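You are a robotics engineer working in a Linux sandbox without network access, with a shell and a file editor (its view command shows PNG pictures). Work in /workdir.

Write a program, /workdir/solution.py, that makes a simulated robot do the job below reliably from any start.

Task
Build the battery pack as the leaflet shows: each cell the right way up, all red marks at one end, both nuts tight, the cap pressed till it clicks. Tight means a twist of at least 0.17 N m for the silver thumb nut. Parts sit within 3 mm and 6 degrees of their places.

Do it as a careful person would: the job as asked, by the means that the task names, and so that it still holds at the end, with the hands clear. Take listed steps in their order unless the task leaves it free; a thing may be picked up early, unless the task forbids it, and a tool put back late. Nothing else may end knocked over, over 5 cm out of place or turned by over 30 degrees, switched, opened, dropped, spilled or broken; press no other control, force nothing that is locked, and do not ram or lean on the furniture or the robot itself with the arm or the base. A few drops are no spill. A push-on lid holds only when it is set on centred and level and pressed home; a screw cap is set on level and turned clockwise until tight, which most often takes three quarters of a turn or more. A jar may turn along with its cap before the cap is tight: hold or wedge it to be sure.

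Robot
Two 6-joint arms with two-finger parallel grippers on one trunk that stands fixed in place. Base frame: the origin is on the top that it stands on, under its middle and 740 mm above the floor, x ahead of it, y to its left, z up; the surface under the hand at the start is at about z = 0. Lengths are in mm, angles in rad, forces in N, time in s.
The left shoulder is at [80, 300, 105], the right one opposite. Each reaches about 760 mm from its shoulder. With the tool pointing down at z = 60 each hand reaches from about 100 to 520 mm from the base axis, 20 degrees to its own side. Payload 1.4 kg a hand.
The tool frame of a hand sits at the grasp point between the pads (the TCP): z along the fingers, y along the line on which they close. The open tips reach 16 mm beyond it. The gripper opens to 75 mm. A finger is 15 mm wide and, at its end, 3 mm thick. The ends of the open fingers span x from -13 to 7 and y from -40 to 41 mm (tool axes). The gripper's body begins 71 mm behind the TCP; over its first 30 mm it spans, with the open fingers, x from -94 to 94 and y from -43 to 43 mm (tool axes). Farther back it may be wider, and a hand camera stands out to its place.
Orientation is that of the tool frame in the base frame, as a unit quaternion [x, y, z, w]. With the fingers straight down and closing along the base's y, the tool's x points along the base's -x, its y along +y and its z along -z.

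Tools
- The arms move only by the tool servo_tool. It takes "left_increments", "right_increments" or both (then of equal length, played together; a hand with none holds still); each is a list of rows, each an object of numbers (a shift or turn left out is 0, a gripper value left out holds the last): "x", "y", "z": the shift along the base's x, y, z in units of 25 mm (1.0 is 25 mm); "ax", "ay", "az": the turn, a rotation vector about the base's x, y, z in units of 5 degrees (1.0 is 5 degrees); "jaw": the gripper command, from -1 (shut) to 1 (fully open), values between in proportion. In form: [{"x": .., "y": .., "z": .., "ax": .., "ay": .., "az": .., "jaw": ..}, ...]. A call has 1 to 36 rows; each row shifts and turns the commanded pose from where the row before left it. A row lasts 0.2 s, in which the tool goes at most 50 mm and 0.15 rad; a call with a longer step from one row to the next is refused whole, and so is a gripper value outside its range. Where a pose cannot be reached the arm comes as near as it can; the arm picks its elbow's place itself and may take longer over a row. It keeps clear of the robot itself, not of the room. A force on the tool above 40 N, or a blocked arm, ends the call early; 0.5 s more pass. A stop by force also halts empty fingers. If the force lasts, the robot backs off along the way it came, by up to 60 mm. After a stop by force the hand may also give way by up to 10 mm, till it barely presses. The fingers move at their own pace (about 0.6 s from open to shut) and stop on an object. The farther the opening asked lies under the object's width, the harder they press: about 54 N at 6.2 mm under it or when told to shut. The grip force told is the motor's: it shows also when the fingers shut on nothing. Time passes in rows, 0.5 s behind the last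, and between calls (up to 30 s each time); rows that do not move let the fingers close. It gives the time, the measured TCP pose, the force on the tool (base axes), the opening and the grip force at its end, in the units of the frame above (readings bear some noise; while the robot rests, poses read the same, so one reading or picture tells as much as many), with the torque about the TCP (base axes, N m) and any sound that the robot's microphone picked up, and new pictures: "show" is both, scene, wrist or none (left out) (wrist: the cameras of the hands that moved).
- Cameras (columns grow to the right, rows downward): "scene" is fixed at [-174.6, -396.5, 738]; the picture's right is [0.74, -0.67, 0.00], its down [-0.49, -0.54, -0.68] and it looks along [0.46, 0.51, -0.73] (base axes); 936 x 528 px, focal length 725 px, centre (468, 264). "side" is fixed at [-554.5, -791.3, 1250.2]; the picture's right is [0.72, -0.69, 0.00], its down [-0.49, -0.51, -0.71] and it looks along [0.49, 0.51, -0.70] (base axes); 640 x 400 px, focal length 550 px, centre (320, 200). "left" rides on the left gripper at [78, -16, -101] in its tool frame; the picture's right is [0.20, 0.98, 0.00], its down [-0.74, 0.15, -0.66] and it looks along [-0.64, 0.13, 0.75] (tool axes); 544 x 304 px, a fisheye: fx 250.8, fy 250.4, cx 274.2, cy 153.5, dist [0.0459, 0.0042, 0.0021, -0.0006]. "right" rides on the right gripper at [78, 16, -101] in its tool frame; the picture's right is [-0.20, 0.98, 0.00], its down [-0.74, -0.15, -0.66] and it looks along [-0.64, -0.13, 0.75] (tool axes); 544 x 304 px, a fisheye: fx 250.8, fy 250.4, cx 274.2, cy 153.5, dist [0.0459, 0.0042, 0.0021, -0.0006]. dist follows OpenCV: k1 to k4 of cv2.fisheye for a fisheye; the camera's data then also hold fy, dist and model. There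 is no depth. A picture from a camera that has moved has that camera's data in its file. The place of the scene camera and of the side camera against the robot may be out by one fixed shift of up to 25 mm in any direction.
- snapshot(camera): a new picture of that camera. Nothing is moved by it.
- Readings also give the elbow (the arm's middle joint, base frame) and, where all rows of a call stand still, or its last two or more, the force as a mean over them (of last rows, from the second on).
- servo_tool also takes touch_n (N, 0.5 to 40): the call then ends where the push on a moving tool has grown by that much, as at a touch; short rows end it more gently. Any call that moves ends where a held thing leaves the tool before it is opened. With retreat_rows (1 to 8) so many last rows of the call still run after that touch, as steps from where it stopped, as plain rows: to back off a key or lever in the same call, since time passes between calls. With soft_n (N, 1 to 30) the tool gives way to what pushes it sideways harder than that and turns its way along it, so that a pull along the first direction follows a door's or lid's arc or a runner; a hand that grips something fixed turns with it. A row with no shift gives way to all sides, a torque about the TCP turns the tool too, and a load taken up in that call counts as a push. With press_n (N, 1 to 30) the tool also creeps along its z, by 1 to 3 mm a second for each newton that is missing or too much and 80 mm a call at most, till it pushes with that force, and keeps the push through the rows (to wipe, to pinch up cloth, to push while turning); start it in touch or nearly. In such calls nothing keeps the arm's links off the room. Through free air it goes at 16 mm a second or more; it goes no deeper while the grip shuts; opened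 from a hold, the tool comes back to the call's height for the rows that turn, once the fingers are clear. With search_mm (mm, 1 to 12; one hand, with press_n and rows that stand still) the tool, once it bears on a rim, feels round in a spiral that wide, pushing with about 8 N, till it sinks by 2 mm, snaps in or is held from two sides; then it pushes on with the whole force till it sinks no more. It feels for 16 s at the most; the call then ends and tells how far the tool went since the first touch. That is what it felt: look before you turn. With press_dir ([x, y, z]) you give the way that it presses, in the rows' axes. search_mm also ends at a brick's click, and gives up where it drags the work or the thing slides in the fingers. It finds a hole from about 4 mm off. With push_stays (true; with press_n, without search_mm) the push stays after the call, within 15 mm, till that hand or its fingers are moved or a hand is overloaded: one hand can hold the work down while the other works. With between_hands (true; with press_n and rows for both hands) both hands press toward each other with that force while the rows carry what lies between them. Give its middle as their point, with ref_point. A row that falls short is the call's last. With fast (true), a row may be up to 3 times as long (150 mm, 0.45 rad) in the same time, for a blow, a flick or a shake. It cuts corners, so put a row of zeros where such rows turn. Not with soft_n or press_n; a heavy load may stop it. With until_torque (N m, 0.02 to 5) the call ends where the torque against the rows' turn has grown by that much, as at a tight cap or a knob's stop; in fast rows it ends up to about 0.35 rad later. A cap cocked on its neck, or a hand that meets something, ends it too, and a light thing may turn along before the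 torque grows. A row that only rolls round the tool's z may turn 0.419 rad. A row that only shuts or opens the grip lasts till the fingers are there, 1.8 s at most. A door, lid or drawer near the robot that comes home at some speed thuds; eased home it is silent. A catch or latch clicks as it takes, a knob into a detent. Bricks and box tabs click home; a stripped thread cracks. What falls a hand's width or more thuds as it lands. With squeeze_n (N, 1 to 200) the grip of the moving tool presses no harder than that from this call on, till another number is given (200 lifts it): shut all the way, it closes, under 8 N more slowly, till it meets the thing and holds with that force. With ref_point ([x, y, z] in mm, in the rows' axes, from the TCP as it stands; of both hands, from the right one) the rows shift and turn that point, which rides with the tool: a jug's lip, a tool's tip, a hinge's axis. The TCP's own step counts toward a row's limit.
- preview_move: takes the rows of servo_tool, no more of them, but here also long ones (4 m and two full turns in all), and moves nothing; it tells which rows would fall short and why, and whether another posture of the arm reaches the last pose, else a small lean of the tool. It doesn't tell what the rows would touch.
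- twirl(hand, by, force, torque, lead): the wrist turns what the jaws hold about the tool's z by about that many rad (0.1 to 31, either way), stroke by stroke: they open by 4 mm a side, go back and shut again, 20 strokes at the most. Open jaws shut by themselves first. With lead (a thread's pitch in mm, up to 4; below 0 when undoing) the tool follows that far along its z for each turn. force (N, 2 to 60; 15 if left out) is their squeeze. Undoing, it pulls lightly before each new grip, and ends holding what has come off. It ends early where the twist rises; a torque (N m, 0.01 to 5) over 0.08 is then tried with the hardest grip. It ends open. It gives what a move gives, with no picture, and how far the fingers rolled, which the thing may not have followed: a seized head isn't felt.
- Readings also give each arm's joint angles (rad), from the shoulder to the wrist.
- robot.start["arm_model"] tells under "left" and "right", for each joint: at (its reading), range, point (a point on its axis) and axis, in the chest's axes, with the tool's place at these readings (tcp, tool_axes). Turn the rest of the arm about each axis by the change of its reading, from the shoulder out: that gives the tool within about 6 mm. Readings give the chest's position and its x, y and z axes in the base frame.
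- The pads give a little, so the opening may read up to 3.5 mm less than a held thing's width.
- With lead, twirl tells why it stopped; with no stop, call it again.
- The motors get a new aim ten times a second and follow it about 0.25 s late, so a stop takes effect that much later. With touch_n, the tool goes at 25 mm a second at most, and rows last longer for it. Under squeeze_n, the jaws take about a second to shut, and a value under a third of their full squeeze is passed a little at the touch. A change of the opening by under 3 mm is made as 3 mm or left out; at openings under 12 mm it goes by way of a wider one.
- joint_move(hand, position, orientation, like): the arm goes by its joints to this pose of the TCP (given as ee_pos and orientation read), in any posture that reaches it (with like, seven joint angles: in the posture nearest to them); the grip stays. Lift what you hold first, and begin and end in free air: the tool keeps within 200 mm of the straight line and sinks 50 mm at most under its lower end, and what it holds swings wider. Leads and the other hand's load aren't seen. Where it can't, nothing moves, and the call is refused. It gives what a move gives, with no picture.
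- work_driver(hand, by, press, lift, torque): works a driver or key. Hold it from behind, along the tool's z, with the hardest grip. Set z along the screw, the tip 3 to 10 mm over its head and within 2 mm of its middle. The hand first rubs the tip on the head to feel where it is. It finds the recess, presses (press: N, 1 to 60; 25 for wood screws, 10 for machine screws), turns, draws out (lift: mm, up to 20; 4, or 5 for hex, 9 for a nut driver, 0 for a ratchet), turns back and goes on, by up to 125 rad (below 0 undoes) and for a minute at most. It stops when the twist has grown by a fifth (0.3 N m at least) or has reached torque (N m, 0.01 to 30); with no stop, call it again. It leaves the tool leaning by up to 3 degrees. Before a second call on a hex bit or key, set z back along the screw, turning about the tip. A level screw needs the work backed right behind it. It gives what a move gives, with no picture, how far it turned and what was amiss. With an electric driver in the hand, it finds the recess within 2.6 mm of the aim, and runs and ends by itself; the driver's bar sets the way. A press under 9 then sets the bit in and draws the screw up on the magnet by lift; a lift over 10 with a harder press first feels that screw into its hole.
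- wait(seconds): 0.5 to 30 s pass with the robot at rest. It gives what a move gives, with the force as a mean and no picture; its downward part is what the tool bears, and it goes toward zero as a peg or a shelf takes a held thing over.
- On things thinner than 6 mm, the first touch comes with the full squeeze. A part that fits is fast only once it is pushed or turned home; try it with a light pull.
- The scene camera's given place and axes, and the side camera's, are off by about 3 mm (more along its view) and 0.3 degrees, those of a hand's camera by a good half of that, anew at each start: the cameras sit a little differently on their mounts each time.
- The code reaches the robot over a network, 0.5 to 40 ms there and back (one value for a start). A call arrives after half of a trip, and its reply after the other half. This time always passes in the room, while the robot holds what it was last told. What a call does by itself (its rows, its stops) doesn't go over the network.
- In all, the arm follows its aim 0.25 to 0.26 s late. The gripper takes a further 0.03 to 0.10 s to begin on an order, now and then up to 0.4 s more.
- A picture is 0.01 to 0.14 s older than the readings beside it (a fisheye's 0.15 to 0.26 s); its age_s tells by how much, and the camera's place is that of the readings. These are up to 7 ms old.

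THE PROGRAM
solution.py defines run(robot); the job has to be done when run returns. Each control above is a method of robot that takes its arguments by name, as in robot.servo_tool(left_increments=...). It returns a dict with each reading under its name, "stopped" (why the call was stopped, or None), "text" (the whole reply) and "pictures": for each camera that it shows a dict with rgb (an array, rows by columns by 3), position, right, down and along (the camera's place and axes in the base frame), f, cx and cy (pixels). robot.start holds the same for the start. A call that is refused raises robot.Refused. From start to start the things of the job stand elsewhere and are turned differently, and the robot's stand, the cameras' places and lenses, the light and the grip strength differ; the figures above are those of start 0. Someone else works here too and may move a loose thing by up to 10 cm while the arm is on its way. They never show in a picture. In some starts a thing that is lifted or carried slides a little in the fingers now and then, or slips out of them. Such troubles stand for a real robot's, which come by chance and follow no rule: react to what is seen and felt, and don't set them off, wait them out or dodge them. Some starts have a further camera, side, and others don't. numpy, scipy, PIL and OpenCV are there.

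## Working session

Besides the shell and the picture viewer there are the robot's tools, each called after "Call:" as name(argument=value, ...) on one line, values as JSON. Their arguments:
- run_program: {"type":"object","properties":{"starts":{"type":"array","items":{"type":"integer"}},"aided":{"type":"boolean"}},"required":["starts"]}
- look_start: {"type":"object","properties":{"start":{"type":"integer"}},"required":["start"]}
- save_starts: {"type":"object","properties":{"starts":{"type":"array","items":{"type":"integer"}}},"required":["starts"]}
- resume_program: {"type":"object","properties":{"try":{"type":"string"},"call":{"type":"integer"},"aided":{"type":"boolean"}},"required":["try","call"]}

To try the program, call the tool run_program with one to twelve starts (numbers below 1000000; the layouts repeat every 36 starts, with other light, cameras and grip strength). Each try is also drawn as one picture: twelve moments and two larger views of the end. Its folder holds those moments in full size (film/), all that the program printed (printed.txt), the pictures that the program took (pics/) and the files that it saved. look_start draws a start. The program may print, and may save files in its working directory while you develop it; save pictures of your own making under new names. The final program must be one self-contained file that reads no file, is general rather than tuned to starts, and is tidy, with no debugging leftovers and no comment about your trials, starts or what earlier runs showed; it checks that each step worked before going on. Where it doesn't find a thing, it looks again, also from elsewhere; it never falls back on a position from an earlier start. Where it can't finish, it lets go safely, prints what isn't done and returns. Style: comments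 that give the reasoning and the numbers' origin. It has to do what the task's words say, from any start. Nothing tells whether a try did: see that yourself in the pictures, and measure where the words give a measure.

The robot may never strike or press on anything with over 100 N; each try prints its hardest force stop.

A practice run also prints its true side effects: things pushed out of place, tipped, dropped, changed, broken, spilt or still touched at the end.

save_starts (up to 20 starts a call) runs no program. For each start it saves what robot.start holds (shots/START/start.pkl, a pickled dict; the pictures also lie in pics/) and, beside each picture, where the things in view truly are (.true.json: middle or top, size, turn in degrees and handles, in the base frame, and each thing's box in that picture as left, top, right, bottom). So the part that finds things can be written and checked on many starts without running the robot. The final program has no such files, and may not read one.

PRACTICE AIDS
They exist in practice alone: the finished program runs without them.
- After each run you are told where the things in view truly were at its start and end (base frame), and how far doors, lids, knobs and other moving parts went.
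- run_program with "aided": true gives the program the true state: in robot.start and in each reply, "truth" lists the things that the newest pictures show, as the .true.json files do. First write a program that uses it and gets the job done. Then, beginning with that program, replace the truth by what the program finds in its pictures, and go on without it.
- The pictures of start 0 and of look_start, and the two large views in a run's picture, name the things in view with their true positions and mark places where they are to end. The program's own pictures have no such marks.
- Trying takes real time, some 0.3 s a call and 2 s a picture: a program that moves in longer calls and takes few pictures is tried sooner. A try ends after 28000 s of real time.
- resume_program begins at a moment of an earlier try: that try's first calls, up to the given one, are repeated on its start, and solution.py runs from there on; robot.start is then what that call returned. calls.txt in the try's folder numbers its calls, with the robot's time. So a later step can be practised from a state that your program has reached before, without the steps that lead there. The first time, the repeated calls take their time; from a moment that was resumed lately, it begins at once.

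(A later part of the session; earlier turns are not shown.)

```bash
cd /workdir && cat src/70_scene.py src/80_plan.py
```

```text
# ----------------------------------------------------------- looking round

def parked(hand):
    return np.array([0.25 * SIDE[hand], -0.35, 0.1, 1.4, 0, 0])


def survey_postures(hand):
    """With the wrist bent so, the camera looks straight down from some 360 mm, past the shut fingers."""
    for bend, bases in ((-1, (10, 35, 62, -15, -42)), (1, (-62, -35, -10, 15, 42))):
        for i, base in enumerate(bases):
            shoulder, elbow = ((0.25, -0.2), (-0.1, 0.2))[i % 2]
            yield np.array([base * DEG, shoulder, elbow, 1.45, 0.72 * bend, 1.6 * bend + 0.2 * SIDE[hand]])


def footprint_gap(poses, points):
    """How far the nearest of some points is from the case's outline, for each of its poses."""
    local = (points[..., :2] - poses[..., None, :2, 3]) @ poses[..., :2, :2]
    return np.linalg.norm(np.maximum(np.abs(local) - (LONG[1], WIDE[1]), 0), axis=-1).min(-1)


class Scene(Arms):
    """Adds the finding of the parts."""

    def __init__(self, robot):
        super().__init__(robot)
        self.bare = np.zeros(self.ground.shape, np.uint8)
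        self.raised = {}        # outlines of parts that lay on something unseen
        self.refuted = []       # kinds and places where a close look showed nothing
        self.haunts, self.laid = [], []     # where large parts were found, and where parts were set down
        self.missing = dict.fromkeys(COUNTS, 0)     # how often a kind was sought in vain

    @property
    def case(self):
        return next((t for t in self.belief.things if t.kind == "case"), None)

    def loose(self, kind=None):
        return [t for t in self.belief.things if t.parent is None and t.kind != "case" and kind in (None, t.kind)]

    def seated(self):
        return sorted((t for t in self.belief.things if t.place), key=lambda t: t.pose[2, 3])

    def top(self):
        """What shows best where the pack stands: the topmost of case, frame, board and cover."""
        return ([self.case] + [t for t in self.seated() if t.kind in SLABS])[-1]

    def astray(self, thing):
        """Whether a loose part lies on the pack."""
        x, y, z = middle(thing.kind, inv(self.belief.where(self.case)) @ self.belief.where(thing))
        return abs(x) < LONG[1] + 5 and abs(y) < WIDE[1] + 5 and z > 20

    def see(self, hand, *things, need=0.45):
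        """Takes a picture and finds these things in it. Says of each whether it showed."""
        view, = self.look(hand)
        return [self.find(view, thing, need) for thing in things]

    def find(self, view, thing, need):
        belief = self.belief
        if thing.parent in HANDS:       # it may have slid or swung between the pads
            pads = inv(thing.pose) @ shift(z=TIP - 4)
            slacks = [spread_at(pads, k, 0.3, k, 1, 2.5 * k, 1) for k in (3, 8)]
            belief.shake(thing, spread_at(pads, 0.15, 0.03, 0.15, 0.05, 0.5, 0.05))
        elif thing.parent is None:      # it may have been pushed along the table
            slacks = [spread_at(pose(belief.where(thing)[:3, :3].T), k, k, 1, 1.5, 1.5, k) for k in (4, 13)]
        else:                           # it may be caught above its seat
            slacks = [spread(1.5, 1.5, k, 4, 4, 3) for k in (3, 9)]
        if thing is not self.case:
            return belief.observe(view, thing, need, slacks).good
        belief.aim(view)
        shape, blockers = belief.outlook(thing)
        edges = len(Trace(view, shape, belief.where(thing), blockers).s)
        shown = belief.observe(view, thing, need, slacks if edges >= 34 else ()).good
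        # Cells hide much of the case, but show its place as well.
        cells = [t for t in self.seated() if t.kind == "cell" and self.top() is thing and edges < 70]
        return sum([belief.observe(view, cell, 0.6).good for cell in cells]) > 2 or shown

    def both(self, postures):
        for _ in range(3):
            stop = self.play({hand: self.joint_rows(hand, [postures[hand]]) for hand in HANDS}, dict.fromkeys(HANDS, 0))
            if stop != "out of reach":
                break
        if stop:
            raise Stuck(f"the arms stopped while looking round: {stop}")

    def look_round(self):
        """Pictures of the whole table; each further time from other places."""
        belief, views, high, swing = self.belief, [], np.array([0.2, -0.35, 1.45, 0, 0]), np.zeros(6)
        if belief.white:
            swing[0] = RNG.uniform(-0.15, 0.15)
            for hand in HANDS:
                self.travel(hand, np.r_[0, high])
        else:
            self.both({hand: np.r_[belief.joints[hand][0], high] for hand in HANDS})
        for postures in zip(*map(survey_postures, HANDS)):
            self.both(dict(zip(HANDS, postures + swing)))
            views += self.look(*HANDS)
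        self.both({hand: parked(hand) for hand in HANDS})
        if belief.white:
            calibrate(views, copy.deepcopy(belief))
        else:
            belief.white = {hand: table_colour([v for v in views if v.hand == hand]) for hand in HANDS}
            calibrate(views, belief)
        return views

    def doubt(self, kind, M):
        """What speaks against a find: close looks that showed nothing there and, for a small part, its distance
        from the rest of the kit, which is laid out with gaps of some 200 mm at most."""
        again = sum(k == kind and np.linalg.norm(at - M[:2, 3]) < 15 for k, at in self.refuted)
        apart = min((np.linalg.norm(at - M[:2, 3]) for at in self.haunts + self.laid), default=0)
        return 0.06 * again ** 2 + 0.6 * ramp(apart, 250, 550) * (kind in SMALL)

    def lose(self, thing, words):
        """Gives up a part that is not where or what it seemed. Returns the failure."""
        if thing.parent is None:
            self.refuted.append((thing.kind, self.belief.where(thing)[:2, 3]))
            self.belief.forget(thing)
        return Lost(words)

    def find_pack(self, mosaics):
        """Looks for the pack's red marks near where it stood, in case it has been moved."""
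        belief, top = self.belief, self.top()
        old, rise = belief.where(self.case), inv(belief.where(self.case)) @ belief.where(top)
        marks = {"board": 84, "cover": 93}.get(top.kind, CASE_TOP)
        near = np.linalg.norm(MAP_XY - old[:2, 3], axis=-1) < 170
        clues = (("red", marks, MARKS, boxes((-68, -52, -8, 8)), 0.5),)
        best = 0.4, None
        for k, M in enumerate([old] + [M for _, M in candidates(mosaics, 360, clues, 10, near)]):
            others = [(M @ t.pose, solid) for t in self.seated() if t is not top for solid in t.shape.solids]
            fit = Fit(best_views(mosaics.views, M, 4), top.shape, M @ rise, spread(3, 3, 3, 1.5, 1.5, 4), others, 1.2)
            best = max(best, (fit.quality + 0.08 * (k == 0), fit.pose @ inv(rise)), key=lambda b: b[0])
        note('pack', round(best[0], 2), None if best[1] is None else log(inv(old) @ best[1]).round(2))
        if best[1] is None:
            raise Lost("the pack is not to be seen")
        belief.reset(self.case, None, best[1], spread(3, 3, 4, 4, 4, 3))

    def add_parts(self, mosaics, kinds, looks, within=IN_REACH, askew=False):
        """Takes in the best finds for the parts not yet known. The large ones come first and show where the kit is."""
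        belief = self.belief
        wanted = {kind: COUNTS[kind] - sum(t.kind == kind for t in belief.things) for kind in kinds}
        fits = detect(mosaics, wanted, belief.bodies(), looks, within, askew)
        for small in (False, True):
            finds = [(merit - self.doubt(kind, M), kind, M) for merit, kind, M in fits if (kind in SMALL) == small]
            for merit, kind, M in sorted(finds, key=lambda find: -find[0]):
                need = {"nut": 0.66, "cap": 0.57}.get(kind, 0.36) * 0.88 ** min(self.missing[kind], 3)
                taken = any(solid.distance(carry(inv(B), middle(kind, M))) < 1.5 for B, solid in belief.bodies())
                if merit > need and wanted[kind] and not taken:
                    note('found', kind, M[:3, 3].round(), round(heading(M) / DEG), round(tilt(M) / DEG), round(merit, 2))
                    belief.add(kind, M, spread(3, 3, 4, 4, 4, 3))
                    wanted[kind] -= 1
                    if merit > 0.6 and not small:
                        self.haunts.append(M[:2, 3])

    def survey(self):
        """Looks over the whole table and finds the pack and all loose parts anew."""
        belief = self.belief
        mosaics = Mosaics(self.look_round())
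        for thing in self.loose():
            if not self.astray(thing):
                belief.forget(thing)
        if self.case and self.case.parent is None:
            self.find_pack(mosaics)
        self.add_parts(mosaics, COUNTS, LOOKS)
        sought = [kind for kind in COUNTS if self.missing[kind] and kind != "case"]
        if sought and self.case:        # a part that does not show may have fallen over, or onto the pack
            on_pack = footprint_gap(belief.where(self.case), MAP_XY[..., None, :]) < 10
            level = max(carry(belief.where(t), t.shape.solids[0].corners)[:, 2].max() for t in belief.family(self.case))
            self.add_parts(mosaics, sought, FALLEN, askew=True)
            self.add_parts(mosaics, sought, lifted(LOOKS + FALLEN, level), on_pack, True)
        if not self.case:
            self.missing["case"] += 1
            raise Lost("the case is not to be seen")
        if self.case.parent is None:
            belief.rest(self.case, 0, 0.2, 0.1)
        self.ground = terrain(mosaics.views, belief.bodies())
        self.bare = ((self.ground == 0) & IN_REACH & (np.linalg.norm(MAP_XY, axis=-1) > 66)).astype(np.uint8)
        for hand in HANDS:      # the robot's feet look like the table
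            fill(self.bare, arm_base(hand) + grid((-70, 60), (-110, 110), (0,)), 0)
        outlines = {t: carry(belief.where(t), t.shape.corners) for t in self.loose() if t.kind in SLABS}
        self.raised = {t: at for t, at in outlines.items() if (at - t.shape.corners)[:, 2].max() > 6}
        # The large parts, of known size, tell the arms' errors better than specks can.
        large = [self.top()] + self.loose("frame") + self.loose("cover")
        for view in mosaics.views:
            belief.follow(view.joints)
            for thing in large:
                if view in best_views(mosaics.views, belief.where(thing), 6):
                    belief.observe(view, thing, 0.6)
        belief.follow({hand: read_joints(self.reply, hand) for hand in HANDS})
# ---------------------------------------------------------------- planning

class Grip:
    """A way to hold a part: the tool's pose in the part's axes and the width between the pads."""

    def __init__(self, tool, width, spare, cost):
        self.tool, self.width, self.cost = tool, width, cost
        self.open = min(width + 2 * spare, FULL_OPEN)


PITCHES = (0, 8, 16, 24, 32, 42, -12, -24)      # degrees; above 0 the fingers lean away from the camera
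ROUND = range(0, 360, 15)
ACROSS, ALONG = (0, 180), (90, 270)


def grips(z, width, headings, offsets=(0,), pitches=PITCHES, spare=7, base=np.eye(4), cost=0.0):
    """Grips from above whose fingertips, 15 mm wide, end at height z."""
    return [Grip(base @ shift(x, 0, z + 7 * abs(np.sin(p * DEG))) @ turn(z=h * DEG) @ turn(y=-p * DEG) @ DOWN
                 @ shift(x=1.5, z=-TIP), width, spare, cost + (p / 30) ** 2 + (x / 40) ** 2)
            for x in offsets for h in headings for p in pitches]


def slab_grips(z):
    """Across a slab, with the fingers wide open or, where room is short, barely wider than it."""
    offsets = (0, 14, -14, 28, -28, 42, -42)
    return grips(z, 58, ACROSS, offsets, spare=9) + grips(z, 58, ACROSS, offsets, (0, 16, -12), 4, cost=0.4)


GRIPS = {
    "case": grips(19, 58, ACROSS, (0, 14, -14, 28, -28), spare=9) + grips(25, 58, ACROSS, (0, 14, -14), (0, -8), 9, cost=1),
    "panel": grips(30, 2, ACROSS, (0, 14, -14, 26, -26), spare=9),
    "cell": grips(CELL_HALF - 14, 18, ROUND),
    "frame": slab_grips(-1),
    "board": slab_grips(-2),
    "cover": slab_grips(1) + [grip for width, headings in ((7.6, ACROSS), (15.6, ALONG))       # or by its plug
                              for grip in grips(10, width, headings, (PLUG_X,), cost=2.5)],
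    "red plate": grips(4, 33.4, ACROSS) + grips(4, 15, ALONG),
    "black plate": grips(4, 33.4, ACROSS) + grips(4, 15, ALONG),
    "blue plate": grips(4, 33.4, ACROSS) + grips(4, 39, ALONG),
    "nut": grips(3, 23.5, ROUND, spare=6),
    "cap": grips(4, 13, ACROSS) + grips(4, 21.4, ALONG, cost=0.5),
}
# Shut fingertips on a slab's top, near its middle and clear of the cover's plug.
PRESSES = {kind: grips(SHAPES[kind].solids[0].corners[:, 2].max(), 0, ROUND, (6,), (0, 16, 32, -16), 0) for kind in SLABS}
# The pack is held by one end, the hand leaning far out, clear of the hand that turns the other end's nut.
HOLDS = {end: [grip for z in (14, 8, 20) for h, pitches in ((90 + 90 * end, (46, 42, 54)), (90 - 90 * end, (-44, -54)))
               for grip in grips(z, 58, (h,), (60 * end,), pitches, 9, cost=0.5 * (z > 14))] for end in (1, -1)}
# Cells are held at the red end (1) or the other (-1). A lying one is taken beyond the cradle's rails.
END_GRIPS = {1: GRIPS["cell"], -1: grips(CELL_HALF - 14, 18, ROUND, base=FLIP)}
# The fingertip's inner corner stays above the rails' height; where the outer one is the lower, it goes deeper.
SIDE_GRIPS = {end: [grip for h, p in itertools.product(ACROSS, PITCHES) for grip in
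                    grips(-4.5 + np.clip(7 * end * np.cos(h * DEG) * np.sin(p * DEG), -3, 0), 18, (h,), (30 * end,), (p,),
                          base=inv(LYING))] for end in (1, -1)}


@functools.lru_cache
def fallen_grips(kind, axis, sign):
    """Grips across the outline of a part that lies with another side up: this axis of its own."""
    base = pose(np.roll(np.eye(3), -axis - 1, 1) * (1, sign, sign))
    corners = carry(inv(base), SHAPES[kind].corners)
    low, high = corners.min(0), corners.max(0)
    size, base, out = high - low, base @ shift(*(low + high)[:2] / 2), []
    for k in np.nonzero(size[:2] < 60)[0]:
        out += grips(max(high[2] - 8, low[2] - 2), size[k], ACROSS, (0, 26, -26)[:3 if size[1 - k] > 60 else 1],
                     base=base @ turn(z=(1 - k) * np.pi / 2))
    return out


def grips_on(kind, M):
    """The grips that a part offers as it lies."""
    if kind == "cell":
        return SIDE_GRIPS[1] + SIDE_GRIPS[-1] if abs(M[2, 2]) < 0.7 else END_GRIPS[np.sign(M[2, 2])]
    axis = np.abs(M[2, :3]).argmax()
    return GRIPS[kind] if M[2, 2] > 0.7 else fallen_grips(kind, axis, np.sign(M[2, axis]))


def likenesses(kind):
    """The turns about its z after which a part is the same."""
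    return [turn(z=a * DEG) for a in {"cell": ROUND, "nut": ROUND, "case": (0,), "board": (0,), "cover": (0,)}
            .get(kind, ACROSS)]


class Place:
    """Where a part belongs in the case. Heights are those of its underside, over the table."""

    def __init__(self, kind, x, y, seat, entry, above, flipped=False, release=None):
        self.kind, self.x, self.y, self.flipped = kind, x, y, flipped
        self.seat, self.entry, self.above = seat, entry, above
        self.release = seat if release is None else release

    def pose(self, z):
        M = shift(self.x, self.y, z + (CELL_HALF if self.kind == "cell" else 0))
        return M @ FLIP if self.flipped else M


# The leaflet's steps 2 to 10, in order. Rows of cells count from the case's red end.
PLACES = ([Place("panel", 0, y, 12, CASE_TOP, 66) for y in (SLOT_Y, -SLOT_Y)]
          + [Place("cell", x, y, 4.5, CASE_TOP, 74, flipped=x in (-12, 36), release=21) for x, y in CELL_HOLES]
          + [Place("frame", 0, 0, 63, STUD_TOP, 110)]
          + [Place(kind, x, 0, 69.3, 73, 90) for kind, x in (("red plate", -36), ("blue plate", 0), ("black plate", 36))]
          + [Place("board", 0, 0, 81.2, STUD_TOP, 110), Place("cover", 0, 0, 84.5, STUD_TOP, 110)]
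          + [Place("nut", x, 0, 93, STUD_TOP, 110, release=99) for x in STUDS]
          + [Place("cap", PLUG_X, 0, 93, 102, 110)])


def strain(poses, hand):
    """A cost for tool poses near the joints' stops or the arm's own body; infinite beyond them."""
    q = ik(poses, hand)
    room, own = joint_room(q), own_gap(poses, q, hand)
    return np.where((room > 0.05) & (own > -20), 2 * ramp(room, 0.25, 0.05) ** 2 + 4 * ramp(own, 30, -20) ** 2, np.inf)


def site_cost(poses):
    """A hand can roll all round while pointing down only 140 to 370 mm from its base. So the pack is best
    built between the arms, with one end toward each, and out of the way of the mast."""
    centre, axis = poses[..., :2, 3], poses[..., :2, 0] * np.sign(poses[..., 1:2, 0])
    cost = 6 * ramp(np.abs(poses[..., 0, 0]), 0.3, 0.9) + 8 * ramp(centre[..., 0], 230, 150)
    for hand in HANDS:
        to = centre - arm_base(hand)[:2]
        stud = np.linalg.norm(to + SIDE[hand] * STUDS[1] * axis, axis=-1)
        cost += 6 * (ramp(stud, 335, 400) + ramp(stud, 210, 140) + 2 * ramp(np.linalg.norm(to, axis=-1), 385, 520))
        holds = [np.where(end * poses[..., 1, 0] * SIDE[hand] > 0, strain(poses @ HOLDS[end][0].tool, hand), 9)
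                 for end in HOLDS]
        cost += 1.5 * np.min(holds, 0)
    return cost


class Planner:
    """Rates poses of a hand that handles a thing. The other arm is parked, or `beside` it as it takes it."""

    def __init__(self, arms, hand, thing, beside=None):
        self.arms, self.hand, self.thing, self.known = arms, hand, thing, {}
        self.whim = min(arms.failures, 3)       # after a failure, chance helps to choose another grip
        family = arms.belief.family(thing)
        self.skin = np.concatenate([carry(np.eye(4) if t is thing else t.pose, t.shape.skin) for t in family])
        self.room = Room(arms, hand, family, parked(OTHER[hand]))
        self.taking, self.mount, self.blockers = self.room, arms.belief.mount(hand), arms.belief.bodies(but=family)
        if beside is not None:
            self.taking = Room(arms, hand, family, beside)
            self.blockers += arm_solids(beside, OTHER[hand], arms.width(OTHER[hand]))

    def blindness(self, poses, source):
        """A cost for what would hide the thing from the hand's camera."""
        points = carry(source, self.skin[::len(self.skin) // 30 + 1]) + 2 * EZ
        return 8 * ramp(np.mean([hidden((M @ self.mount)[:3, 3], points, self.blockers) for M in poses]), 0.3, 0.8)

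    def crowding(self, poses, width, taking=True):
        """A cost for too little room round the hand; infinite where it would hit something."""
        key = (np.round(poses, 1).tobytes(), width)
            room, postures = self.taking if taking else self.room, ik(poses, self.hand)
            hard = min(room.clearance(q, width) for q in postures)
            if hard > -0.5 and own_gap(poses, postures, self.hand).min() < 35 and self.arms.balks(self.hand, poses, width):
                hard = -1
            soft = room.clearance(postures[0], width, wood=True) if taking and hard > -0.5 else 9
            self.known[key] = 3 * ramp(hard, 7, 0) ** 2 + 2 * ramp(soft, 3, -3) if hard > -0.5 else np.inf

    def fits(self, grip):
        """Whether the part itself leaves room for the hand's body."""
        return gap([(grip.tool @ M, s) for M, s in hand_solids(self.hand, grip.width)[len(FINGERS):]], self.skin) > 4

    def put_down(self, grip, ways, bound=np.inf, prices=0):
        """The cheapest of some ways, each a stack of the part's poses from its place up: cost, number."""
        poses = ways @ grip.tool
        costs, best = strain(poses, self.hand).max(1) + prices, (bound, None)
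        for i in np.argsort(costs):
            if costs[i] >= best[0]:
                break
            best = min(best, (costs[i] + self.crowding(poses[i], grip.width + 6, False), i), key=lambda b: b[0])
        return best

    def serves(self, choices, ways):
        """The least cost of putting a cell in, however it came into the hand."""
        return min(grip.cost + self.put_down(grip, ways)[0] for grip in choices[:len(PITCHES)])

    def carry(self, choices, source, ways=None, bound=np.inf, up=EZ, prices=0):
        """The cheapest grip with which the part can be taken and put down: cost, grip."""
        tools = source @ np.array([grip.tool for grip in choices])
        picks = np.stack([backed(tools, by, self.hand, up) for by in (0, 15, LIFT)], 1)
        first = strain(picks, self.hand).max(1) + [grip.cost for grip in choices]
        first += RNG.uniform(0, self.whim, len(first))
        least = first.copy()
        for i in np.nonzero(np.isfinite(first))[0] if ways is not None else ():
            least[i] += (strain(ways @ choices[i].tool, self.hand).max(1) + prices).min()
        best = bound, None
        for i in np.argsort(least):
            if least[i] >= best[0]:
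                break
            if self.fits(choices[i]):
                cost = first[i] + self.blindness(picks[i, 1:], source)
                cost += self.crowding(picks[i], choices[i].open) if cost < best[0] else 0
                if ways is not None and cost < best[0]:
                    more, way = self.put_down(choices[i], ways, best[0] - cost, prices)
                    cost += np.inf if way is None else more
                best = min(best, (cost, choices[i]), key=lambda b: b[0])
        return best


LIFT = 42       # clear of racks and stands, and far enough off to see a part whole
```

```bash
cd /workdir && cat src/45_belief.py src/50_survey.py
```

```text
# ------------------------------------------------------------------ belief
# The joints are read at the motors. A link truly stands off its reading by a constant, by a sag
# under its load and by a wobble that changes as the arm moves. One Kalman filter holds these, the
# cameras' mounts and all parts, so that every picture betters all that it bears on.

WOBBLE = np.array([0.12, 0.12, 0.12, 0.15, 0.15, 0.15]) * DEG
ARM_BLOCKS = {"offset": np.full(6, 2 * DEG), "sag": np.array([0.01, 0.15, 0.2, 0.5, 0.5, 0.5]) * DEG,
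              "wobble": WOBBLE, "mount": np.sqrt(np.diag(spread(1.5, 1.5, 1.5, 0.2, 0.2, 0.2))),
              "illusion": np.full(6, 0.01)}       # what all fits of a held part are out by alike


def fit_floor(shape, eye):
    """What a fit is out by however good it is. Light and blur make a part look some 0.2 mm larger or smaller,
    which puts a small one well off along the line of sight."""
    size = shape.solids[0].radius
    depth = np.r_[0.2 / size * eye, 0, 0, 0]
    return spread(0.12, 0.12, 0.2, 0.1 + 10 / size, 0.1 + 10 / size, 0.1) + np.outer(depth, depth)


class Thing:
    """A part. Its pose is given in its parent: the room (None), a hand, or the case."""

    def __init__(self, kind, M, slot):
        self.kind, self.pose, self.slot = kind, M, slot
        self.parent = self.place = None

    @property
    def shape(self):
        return SHAPES[self.kind]


class Belief:
    def __init__(self, start):
        self.mounts = {hand: camera_mount(start, hand) for hand in HANDS}
        self.joints = {hand: read_joints(start, hand) for hand in HANDS}
        sigmas = np.tile(np.concatenate(list(ARM_BLOCKS.values())), 2)
        self.arms, self.cov = np.zeros(len(sigmas)), np.diag(sigmas ** 2)
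        self.things, self.white = [], {}

    @staticmethod
    def block(hand, name):
        first = 6 * (len(ARM_BLOCKS) * HANDS.index(hand) + list(ARM_BLOCKS).index(name))
        return slice(first, first + 6)

    def error(self, hand, q):
        offset, sag, wobble = (self.arms[self.block(hand, name)] for name in ("offset", "sag", "wobble"))
        return offset + sag * gravity_torques(q, hand) + wobble

    def true_joints(self, hand, q=None):
        q = self.joints[hand] if q is None else q
        return q + self.error(hand, q)

    def mount(self, hand):
        return self.mounts[hand] @ exp(self.arms[self.block(hand, "mount")])

    def where(self, what):
        """The true pose of the room, a hand's tool or a thing."""
        if what is None:
            return np.eye(4)
        return fk(self.true_joints(what), what) if what in HANDS else self.where(what.parent) @ what.pose

    def jacobian(self, what):
        """Its twist, in its own axes, for each unknown."""
        J = np.zeros((6, len(self.cov)))
        if what in HANDS:
            twists = joint_twists(self.true_joints(what), what)
            J[:, self.block(what, "offset")] = J[:, self.block(what, "wobble")] = twists
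            J[:, self.block(what, "sag")] = twists * gravity_torques(self.joints[what], what)
        elif what is not None:
            J = adjoint(inv(what.pose)) @ self.jacobian(what.parent)
            J[:, what.slot] = np.eye(6)
        return J

    def camera_jacobian(self, hand):
        J = adjoint(inv(self.mount(hand))) @ self.jacobian(hand)
        J[:, self.block(hand, "mount")] = np.eye(6)
        return J

    def aim(self, view):
        """Tells a view where its camera and the robot stood."""
        joints = {hand: self.true_joints(hand, view.joints[hand]) for hand in HANDS}
        view.camera = fk(joints[view.hand], view.hand) @ self.mount(view.hand)
        view.robot = [body for hand in HANDS
                      for body in arm_solids(joints[hand], hand, view.widths[hand], hand != view.hand)]
        view.white, view.unhidden = self.white.get(view.hand), None

    def follow(self, joints):
        """The arms have moved: each joint's wobble is forgotten over some degrees of its travel."""
        for hand in HANDS:
            travel = np.abs(joints[hand] - self.joints[hand])
            keep, rows = np.exp(-(travel + 0.3 * travel.max()) / (12 * DEG)), self.block(hand, "wobble")
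            self.arms[rows] *= keep
            self.cov[rows] *= keep[:, None]
            self.cov[:, rows] *= keep
            self.cov[rows, rows] += np.diag((1 - keep ** 2) * WOBBLE ** 2)
        self.joints = dict(joints)

    def add(self, kind, M, cov):
        n = len(self.cov)
        self.cov = np.pad(self.cov, (0, 6))
        self.things.append(Thing(kind, M, slice(n, n + 6)))
        self.reset(self.things[-1], None, M, cov)
        return self.things[-1]

    def forget(self, thing):
        """A loose part has to be found anew. The case is kept, as the pack is sought near where it was."""
        if thing.kind != "case":
            self.things.remove(thing)

    def reset(self, thing, parent, M, cov):
        thing.parent, thing.pose = parent, exp(log(M))      # rounding errors must not pile up
        self.cov[thing.slot] = self.cov[:, thing.slot] = 0
        self.cov[thing.slot, thing.slot] = cov

    def shake(self, thing, cov):
        self.cov[thing.slot, thing.slot] += cov

    def hand_to(self, thing, parent, cov):
        """Gives a thing another parent where it stands."""
        M = inv(self.where(parent)) @ self.where(thing)
        F = np.eye(len(self.cov))
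        F[thing.slot] = self.jacobian(thing) - adjoint(inv(M)) @ self.jacobian(parent)
        self.cov = F @ self.cov @ F.T
        thing.parent, thing.pose = parent, M
        self.shake(thing, cov)

    def grasp(self, thing, hand, cov):
        self.hand_to(thing, hand, cov)
        rows = self.block(hand, "illusion")
        self.arms[rows] = self.cov[rows] = self.cov[:, rows] = 0
        self.cov[rows, rows] = fit_floor(thing.shape, (inv(thing.pose) @ self.mount(hand))[:3, 3])

    def correct(self, step):
        self.arms = self.arms + step[:len(self.arms)]
        for thing in self.things:
            thing.pose = thing.pose @ exp(step[thing.slot])

    def learn(self, J, miss, sigmas):
        """Takes in that J times the unknowns' change is `miss`, give or take the sigmas."""
        gain = self.cov @ J.T @ np.linalg.inv(J @ self.cov @ J.T + np.diag(np.square(sigmas)))
        self.cov = self.cov - gain @ J @ self.cov
        self.cov = (self.cov + self.cov.T) / 2
        self.correct(gain @ miss)

    def rest(self, thing, z, sigma_z, sigma_tilt):
        """Takes in that a thing stands upright with its origin at this height."""
        M = self.where(thing)
        J = np.kron(np.eye(2), M[:3, :3]) @ self.jacobian(thing)
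        self.learn(J[2:5], np.r_[z - M[2, 3], np.cross(M[:3, 2] * np.sign(M[2, 2]), EZ)[:2]],
                   (sigma_z, sigma_tilt * DEG, sigma_tilt * DEG))

    def touch(self, thing, under, z):
        """Takes in that a thing's origin is at this height in the axes of another."""
        M = inv(self.where(under)) @ self.where(thing)
        J = self.jacobian(thing) - adjoint(inv(M)) @ self.jacobian(under)
        self.learn(M[2:3, :3] @ J[:3], [z - M[2, 3]], [0.25])

    def family(self, parent):
        """The things that move with a hand or a thing, that thing included."""
        return [t for t in self.things if parent in (t, t.parent, getattr(t.parent, "parent", t))]

    def bodies(self, but=()):
        return [(self.where(t), solid) for t in self.things if t not in but for solid in t.shape.solids]

    def outlook(self, thing):
        """The shape that a thing is fitted by, and the bodies that may hide it."""
        slabs = [t for t in self.things if t.parent is thing and t.place and t.kind in SLABS]
        return stacked(*(t.place for t in slabs)) if slabs else thing.shape, self.bodies(but=[thing, *slabs])

    def observe(self, view, thing, need=0.45, slacks=()):
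        """Fits a thing in a view taken as the arms now stand, and takes the fit in if it is good. It may
        have shifted unseen by one of the slacks, but such a fit must be much better."""
        self.aim(view)
        M, (shape, blockers) = self.where(thing), self.outlook(thing)
        J = self.jacobian(thing) - adjoint(inv(M) @ view.camera) @ self.camera_jacobian(view.hand)
        floor = fit_floor(thing.shape, carry(inv(M), view.camera[:3, 3]))
        if thing.parent == view.hand:
            rows = self.block(view.hand, "illusion")
            M, J[:, rows], floor = M @ exp(self.arms[rows]), np.eye(6), 0.1 * floor
        merit, fit, cov = -1, None, None
        for k, slack in enumerate([0, *slacks]):
            if merit + 0.1 * k < 0.85:
                wider = self.cov.copy()
                wider[thing.slot, thing.slot] += slack
                other = Fit([view], shape, M, J @ wider @ J.T + floor, blockers)
                worth = other.quality * (ramp(other.count, 10, 34) if k else 1) - 0.1 * k       # few edges fit anywhere
                if worth > merit:
                    merit, fit, cov = worth, other, wider
        fit.good = (fit.quality + merit) / 2 >= need and fit.count >= 14
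        if fit.good:
            prior = J @ cov @ J.T + floor
            gain = cov @ J.T @ np.linalg.inv(prior)
            cov = cov - gain @ (prior - np.linalg.inv(np.linalg.inv(prior) + fit.information)) @ gain.T
            self.cov = (cov + cov.T) / 2
            self.correct(gain @ log(inv(M) @ fit.pose))
        return fit
# ------------------------------------------------------------------ survey

# The table as far as the arms reach it, in maps of 2 mm cells; a row is one x.
CELL = 2.0
MAP_X, MAP_Y = np.arange(-40, 680, CELL), np.arange(-720, 800, CELL)
MAP_XY = grid(MAP_X, MAP_Y).reshape(len(MAP_X), len(MAP_Y), 2)
IN_REACH = np.any([np.linalg.norm(MAP_XY - arm_base(hand)[:2], axis=-1) < 620 for hand in HANDS], 0)


def map_window(view, reach=400):
    x, y = view.camera[:2, 3]
    return (slice(*np.searchsorted(MAP_X, (x - reach, x + reach))),
            slice(*np.searchsorted(MAP_Y, (y - reach, y + reach))))


def fill(image, points, value):
    """Paints the ground under some points into a map."""
    cells = (points[:, :2] - MAP_XY[0, 0])[:, ::-1] / CELL
    cv2.fillConvexPoly(image, cv2.convexHull(np.rint(cells).astype(np.int32)), value)


def map_pixels(view, z):
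    """The window of the map that a view covers, its pixels at height z, and how well each is seen."""
    window = map_window(view)
    xy = MAP_XY[window]
    points = np.concatenate([xy, np.full(xy.shape[:2] + (1,), z)], -1)
    uv = view.project(points)
    steep = unit(view.camera[:3, 3] - points)[..., 2]
    return window, uv, (sample(view.free(), uv) > 0.99) * view.inside(uv) * ramp(steep, 0.6, 1) ** 2


def matched_rays(views):
    """Pairs of sight lines to the same speck, found in the pictures laid flat on the table."""
    sift, found = cv2.SIFT_create(500, contrastThreshold=0.03), []
    for view in views:
        window, uv, seen = map_pixels(view, 10)
        flat = sample(cv2.cvtColor(view.rgb, cv2.COLOR_RGB2GRAY), uv)
        mask = cv2.erode((seen > 0).astype(np.uint8), np.ones((9, 9)))
        # Laid flat, all pictures are turned alike, so the specks need no angle.
        keys = [cv2.KeyPoint(*k, 0, 1, o) for *k, o in sorted({(*k.pt, k.size, k.octave)
                                                               for k in sift.detect(flat, mask)})]
        keys, codes = sift.compute(flat, keys)
        if keys:
            at = np.array([k.pt for k in keys])[:, ::-1] * CELL + MAP_XY[window][0, 0]
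            found.append((view, at, unit(codes), view.rays(view.project(np.c_[at, np.full(len(at), 10)]))))
    pairs = []
    for (a, at_a, code_a, rays_a), (b, at_b, code_b, rays_b) in itertools.combinations(found, 2):
        likeness = code_a @ code_b.T * (np.linalg.norm(at_a[:, None] - at_b, axis=2) < 70)
        best, ranked = likeness.argmax(1), np.sort(likeness, 1)
        good = (ranked[:, -1] > 0.88) & (likeness.argmax(0)[best] == np.arange(len(best)))
        good &= 1 - ranked[:, -1] < 0.6 * (1 - ranked[:, -2])
        pairs += [(views.index(a), views.index(b), rays_a[i], rays_b[best[i]]) for i in np.nonzero(good)[0]]
    return [np.array(column) for column in zip(*pairs)]


def calibrate(views, belief):
    """Finds the arms' errors, and each view's own, that make matched sight lines meet."""
    ia, ib, rays_a, rays_b = matched_rays(views)

    def misses(a, b, slack):
        ea, eb = a[ia, :3, 3], b[ib, :3, 3]
        ra, rb = np.einsum("nij,nj->ni", a[ia, :3, :3], rays_a), np.einsum("nij,nj->ni", b[ib, :3, :3], rays_b)
        # Most specks are some 8 mm high. Another height only shifts the two along one line.
        gap = (ea + ra * (8 - ea[:, 2:]) / ra[:, 2:] - eb - rb * (8 - eb[:, 2:]) / rb[:, 2:])[:, :2]
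        drift = ra[:, :2] / ra[:, 2:] - rb[:, :2] / rb[:, 2:]
        along = unit(drift)
        return np.r_[(gap[:, 0] * along[:, 1] - gap[:, 1] * along[:, 0]) / slack,
                     (gap * along).sum(1) / (slack + 10 * np.linalg.norm(drift, axis=1))]

    n, start = len(belief.arms), belief.arms.copy()
    prior = np.diag(np.r_[np.zeros(n), np.tile(1 / WOBBLE ** 2, len(views))])
    prior[:n, :n] = np.linalg.inv(belief.cov[:n, :n])
    x = np.zeros(len(prior))
    for slack in (16, 12, 9, 6, 4, 3, 2, 1.5, 1.5, 1.5, 1.5, 1.5):
        chain = np.zeros((len(views), 6, len(x)))
        for i, view in enumerate(views):
            own, wobble = slice(n + 6 * i, n + 6 * i + 6), belief.block(view.hand, "wobble")
            belief.arms = start + x[:n]
            belief.arms[wobble] = x[own]
            belief.joints = dict(view.joints)
            belief.aim(view)
            chain[i, :, :n] = belief.camera_jacobian(view.hand)[:, :n]
            chain[i, :, own], chain[i, :, wobble] = chain[i, :, wobble], 0
        cameras = np.array([view.camera for view in views])
        miss, J = misses(cameras, cameras, slack), 0
        for k in range(6):
            moved = cameras @ exp(1e-5 * np.eye(6)[k])
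            J = (J + (misses(moved, cameras, slack) - miss)[:, None] / 1e-5 * chain[np.tile(ia, 2), k]
                 + (misses(cameras, moved, slack) - miss)[:, None] / 1e-5 * chain[np.tile(ib, 2), k])
        weight = 1 / (1 + miss ** 2) ** 2
        information = (J.T * weight) @ J + prior
        x -= np.linalg.solve(information, (J.T * weight) @ miss + prior @ x)
    # One speck is in many pairs, so the result is less sure than their number says.
    belief.cov[:n, :n] = np.linalg.inv(0.1 * information + 0.9 * prior)[:n, :n]
    belief.arms = start + x[:n]


class Mosaics:
    """Colour grades of all survey pictures, laid on level planes and averaged."""

    def __init__(self, views):
        self.views, self.maps = views, {}

    def __call__(self, colour, z):
        if (colour, z) not in self.maps:
            names = list({colour} | {clue[0] for *_, clues in LOOKS for clue in clues if clue[1] == z})
            *totals, weight = np.zeros((len(names) + 1,) + MAP_XY.shape[:2], np.float32)
            for view in self.views:
                window, uv, seen = map_pixels(view, z)
                seen *= 0.15 if view.dazzled() else 1
                weight[window] += seen
                for total, name in zip(totals, names):
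                    total[window] += seen * sample(view.colour(name), uv)
            self.maps.update({(name, z): total / (weight + 1e-4) for total, name in zip(totals, names)})
        return self.maps[colour, z]


def boxes(*spans):
    return lambda x, y: np.any([(x0 <= x) & (x <= x1) & (y0 <= y) & (y <= y1) for x0, x1, y0, y1 in spans], 0)


def discs(r, *centres):
    return lambda x, y: np.any([np.hypot(x - cx, y - cy) <= r for cx, cy in centres or [(0, 0)]], 0)


def without(a, b):
    return lambda x, y: a(x, y) & ~b(x, y)


def border(half_x, half_y, gap=3, width=5):
    a, b = half_x + gap, half_y + gap
    return without(boxes((-a - width, a + width, -b - width, b + width)), boxes((-a, a, -b, b)))


MARKS = boxes((-68, -52, 13, 24), (-68, -52, -24, -13))
BETWEEN_MARKS = boxes((-68, -52, -8, 8), (-46, -36, -26, 26))
SLAB = without(boxes((-68, 68, -27, 27)), MARKS)
HOLES = discs(7, *CELL_HOLES)
WEB = without(SLAB, discs(11, *CELL_HOLES))
PLATE_ENDS = boxes((-6, 6, 7, 16), (-6, 6, -16, -7))
ALONE = ("table", 12, border(10, 22, 6), boxes((-10, 10, -22, 22)), 0.7)
LYING, FLIP = turn(y=np.pi / 2), turn(x=np.pi)

# How a part shows from above: its kind, its pose, the turn after which it looks the same, and clues.
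# A clue is a colour, a height, where that colour is, where it is not, and the step that counts in full.
LOOKS = (
    ("case", shift(), 360, (("red", 30, MARKS, BETWEEN_MARKS, 0.6), ("dark", 30, WEB, None, 1),
                            ("light", 30, WEB, HOLES, 0.25))),
    ("cover", shift(z=6), 360, (("red", 14, MARKS, BETWEEN_MARKS, 0.6), ("dark", 14, SLAB, None, 1),
                                ("brass", 22, boxes((-20, -4, -4, 4)), SLAB, 0.6))),
    ("board", shift(z=6), 360, (("red", 8, MARKS, BETWEEN_MARKS, 0.6), ("green", 8, SLAB, border(70, 29), 0.8))),
    ("frame", shift(z=4), 180, (("light", 8, WEB, HOLES, 0.6), ("pale", 8, WEB, None, 1))),
    ("red plate", shift(), 180, (("red", 8, boxes((-8, 8, -19, 19)), border(10, 22), 0.8),)),
    ("blue plate", shift(), 180, (("blue", 8, boxes((-20, 20, -19, 19)), None, 1),)),
    ("black plate", shift(), 180, (("black", 12, boxes((-7, 7, -16, 16)), border(10, 22), 0.6),
                                   ("brass", 12, discs(4), PLATE_ENDS, 0.3), ALONE)),
    ("black plate", shift(), 180, (("black", 12, PLATE_ENDS, None, 0.6), ("bright", 12, discs(4), PLATE_ENDS, 0.35),
                                   ("copper", 12, border(7, 16, 0, 7), PLATE_ENDS, 0.25), ALONE)),      # in a glare
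    ("nut", shift(), 0, (("light", 8, without(discs(10), discs(5)), discs(2.5), 0.6),
                         ("light", 8, without(discs(10), discs(5)), without(discs(17), discs(13)), 0.5))),
    ("cap", shift(), 180, (("orange", 8, boxes((-10, 10, -6, 6)), border(10, 6), 0.8),)),
    ("cell", shift(z=36), 0, (("red", 62, discs(9), without(discs(22), discs(15)), 0.7),)),
    ("cell", shift(z=14) @ LYING, 360, (("teal", 14, boxes((-32, 19, -8, 8)), border(32, 9), 0.8),
                                        ("red", 14, boxes((21, 32, -8, 8)), None, 0.8))),
    ("panel", shift(z=6), 180, (("yellow", 46, boxes((-44, 44, -2, 2)), border(45, 9), 0.6),)),
)
# The same for parts that have fallen over. A plate on its side leans on its flange, by 15 degrees.
FALLEN = (("panel", shift(0, 25, 1) @ turn(x=np.pi / 2), 180, (("yellow", 2, boxes((-44, 44, -24, 24)), None, 1),)),
          ("board", shift(z=6) @ FLIP, 360, (("green", 8, SLAB, border(70, 29), 0.8),)),
          ("frame", shift(z=10) @ FLIP, 180, LOOKS[3][3]),
          ("cover", shift(z=14) @ FLIP, 360, (("dark", 14, SLAB, border(70, 29), 0.4),)))
for plate, half, body in (("red plate", 10, "red"), ("blue plate", 22, "blue"), ("black plate", 10, "black")):
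    flange = (("copper", 12, boxes((-half, half, -22, 22)), border(half, 22), 0.8),)
    flank = ((body, 2 * half - 4, boxes((-1, 7, -16, 16)), border(6, 22), 0.6),
             ("copper", 2 * half - 2, boxes((-6, -2, -22, 22)), boxes((1, 7, -16, 16)), 0.3))
    FALLEN += ((plate, shift(z=12) @ FLIP, 180, flange), (plate, shift(z=12) @ FLIP @ turn(z=np.pi / 2), 180, flange),
               (plate, shift(-5, 0, half) @ turn(y=105 * DEG), 360, flank))


def lifted(looks, by):
    return [(kind, shift(z=by) @ rest, period, [(colour, z + by, *more) for colour, z, *more in clues if colour != "table"])
            for kind, rest, period, clues in looks]


def candidates(mosaics, period, clues, most, within=IN_REACH):
    """The best places and headings for a look, as (score, pose)."""
    def kernel(region, angle):
        axis = np.arange(-88, 88.1, 1.0)
        x, y = np.meshgrid(axis, axis, indexing="ij")
        c, s = np.cos(angle), np.sin(angle)
        mask = cv2.blur(region(c * x + s * y, c * y - s * x).astype(np.float32), (3, 3))[::2, ::2]
        return mask / mask.sum()

    best, best_angle = np.zeros((2,) + MAP_XY.shape[:2], np.float32)
    for angle in np.arange(0, max(period, 1), 9) * DEG:
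        score = 1
        for colour, z, inside, outside, full in clues:
            k = kernel(inside, angle) - (kernel(outside, angle) if outside else 0)
            cut = 44 - np.abs(np.array(np.nonzero(k)) - 44).max()
            k = k[cut:89 - cut, cut:89 - cut]
            score = score * np.clip(cv2.filter2D(mosaics(colour, z), -1, k) / full, 0.03, 1.2)
        best_angle[score > best] = angle
        best = np.maximum(best, score)
    best, out = best ** (1 / len(clues)) * within, []
    for _ in range(most):
        at = np.unravel_index(best.argmax(), best.shape)
        if best[at] < 0.25:
            break
        out.append((float(best[at]), shift(*MAP_XY[at]) @ turn(z=best_angle[at])))
        cv2.circle(best, (int(at[1]), int(at[0])), 9, 0, -1)
    return out


def best_views(views, M, most):
    def merit(view):
        uv = view.project(carry(M, grid((-25, 0, 25), (-25, 0, 25), (10,))))
        return (np.mean(view.inside(uv) * sample(view.free(), uv)) ** 2 * (0.5 if view.dazzled() else 1)
                / np.linalg.norm(view.camera[:3, 3] - M[:3, 3]))
    return sorted(views, key=merit, reverse=True)[:most]


WOOD_TOP = 14       # the trays, racks and stands are about this high
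COUNTS = {**dict.fromkeys(SHAPES, 1), "cell": 8, "panel": 2, "nut": 2}
SMALL = ("red plate", "blue plate", "black plate", "nut", "cap")        # other kits have parts much like these


def middle(kind, M):
    return carry(M, SHAPES[kind].solids[0].centre if kind != "cell" else np.zeros(3))


def detect(mosaics, wanted, fixed, looks, within, askew):
    """Merits, kinds and poses of what may be loose parts. `fixed` are bodies known to be there."""
    fits = []
    for kind, rest, period, clues in looks:
        for score, M in candidates(mosaics, period, clues, wanted[kind] + 5, within) if wanted.get(kind) else ():
            slab = SHAPES[kind].solids[0].radius > 60       # these may lie aslant on other things
            prior = spread(3, 3, 4, 12, 12, 9) if askew else spread(3, 3, 5, 7, 5, 5) if slab else spread(2, 2, 3, 4, 4, 5)
            fit = Fit(best_views(mosaics.views, M, 4), SHAPES[kind], M @ rest, prior, fixed, 1.2)
            fits.append((fit.quality * np.sqrt(min(score, 1)) - 0.12 * askew, kind, fit.pose))
    return fits


def terrain(views, bodies):
    """A height for each cell of the map that all else than the parts is taken to stay under."""
    table, wood, weight = np.zeros((3,) + MAP_XY.shape[:2], np.float32)
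    under = np.zeros(MAP_XY.shape[:2], np.uint8)
    outlines = [carry(M, solid.corners) for M, solid in bodies]
    for corners in outlines:
        fill(under, corners, 1)
    for view in views:
        parts = np.zeros(view.rgb.shape[:2], np.uint8)
        for corners in outlines:
            uv = view.project((corners[:, None] + corners).reshape(-1, 3) / 2)
            if view.inside(uv, -20).any():
                cv2.fillConvexPoly(parts, cv2.convexHull(np.rint(uv).astype(np.int32)), 1)
        window, uv, seen = map_pixels(view, 4)
        seen = seen * (sample(cv2.dilate(parts, np.ones((7, 7))), uv) == 0) * (0.15 if view.dazzled() else 1)
        table[window] += seen * sample(view.colour("table"), uv)
        wood[window] += seen * sample(view.colour("wood"), uv)
        weight[window] += seen
    under = cv2.dilate(under, np.ones((7, 7))) > 0
    table, wood = table / (weight + 1e-3), wood / (weight + 1e-3)
    unknown = ((table + wood < 0.5) & ~under).astype(np.uint8)
    unknown = cv2.morphologyEx(unknown, cv2.MORPH_OPEN, np.ones((3, 3)))
    # Pale paper passes for table, so a leaflet, far off and wide, is taken to fill all behind its front.
    far = cv2.morphologyEx(unknown * (MAP_XY[..., 0] > 470), cv2.MORPH_CLOSE, np.ones((5, 21)))
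    front = cv2.morphologyEx(np.maximum.accumulate(far, 0), cv2.MORPH_OPEN, np.ones((1, 100)))
    unknown |= front
    # Things stand no taller than they look wide from several sides; the leaflet slopes at some 65 degrees.
    inward = cv2.distanceTransform(unknown, cv2.DIST_L2, 5) * CELL
    wooden = cv2.morphologyEx(((wood > 0.4) & ~under).astype(np.uint8), cv2.MORPH_OPEN, np.ones((2, 2)))
    return np.maximum(np.minimum(unknown * (8 + 2.4 * inward), 300), wooden * WOOD_TOP)
```

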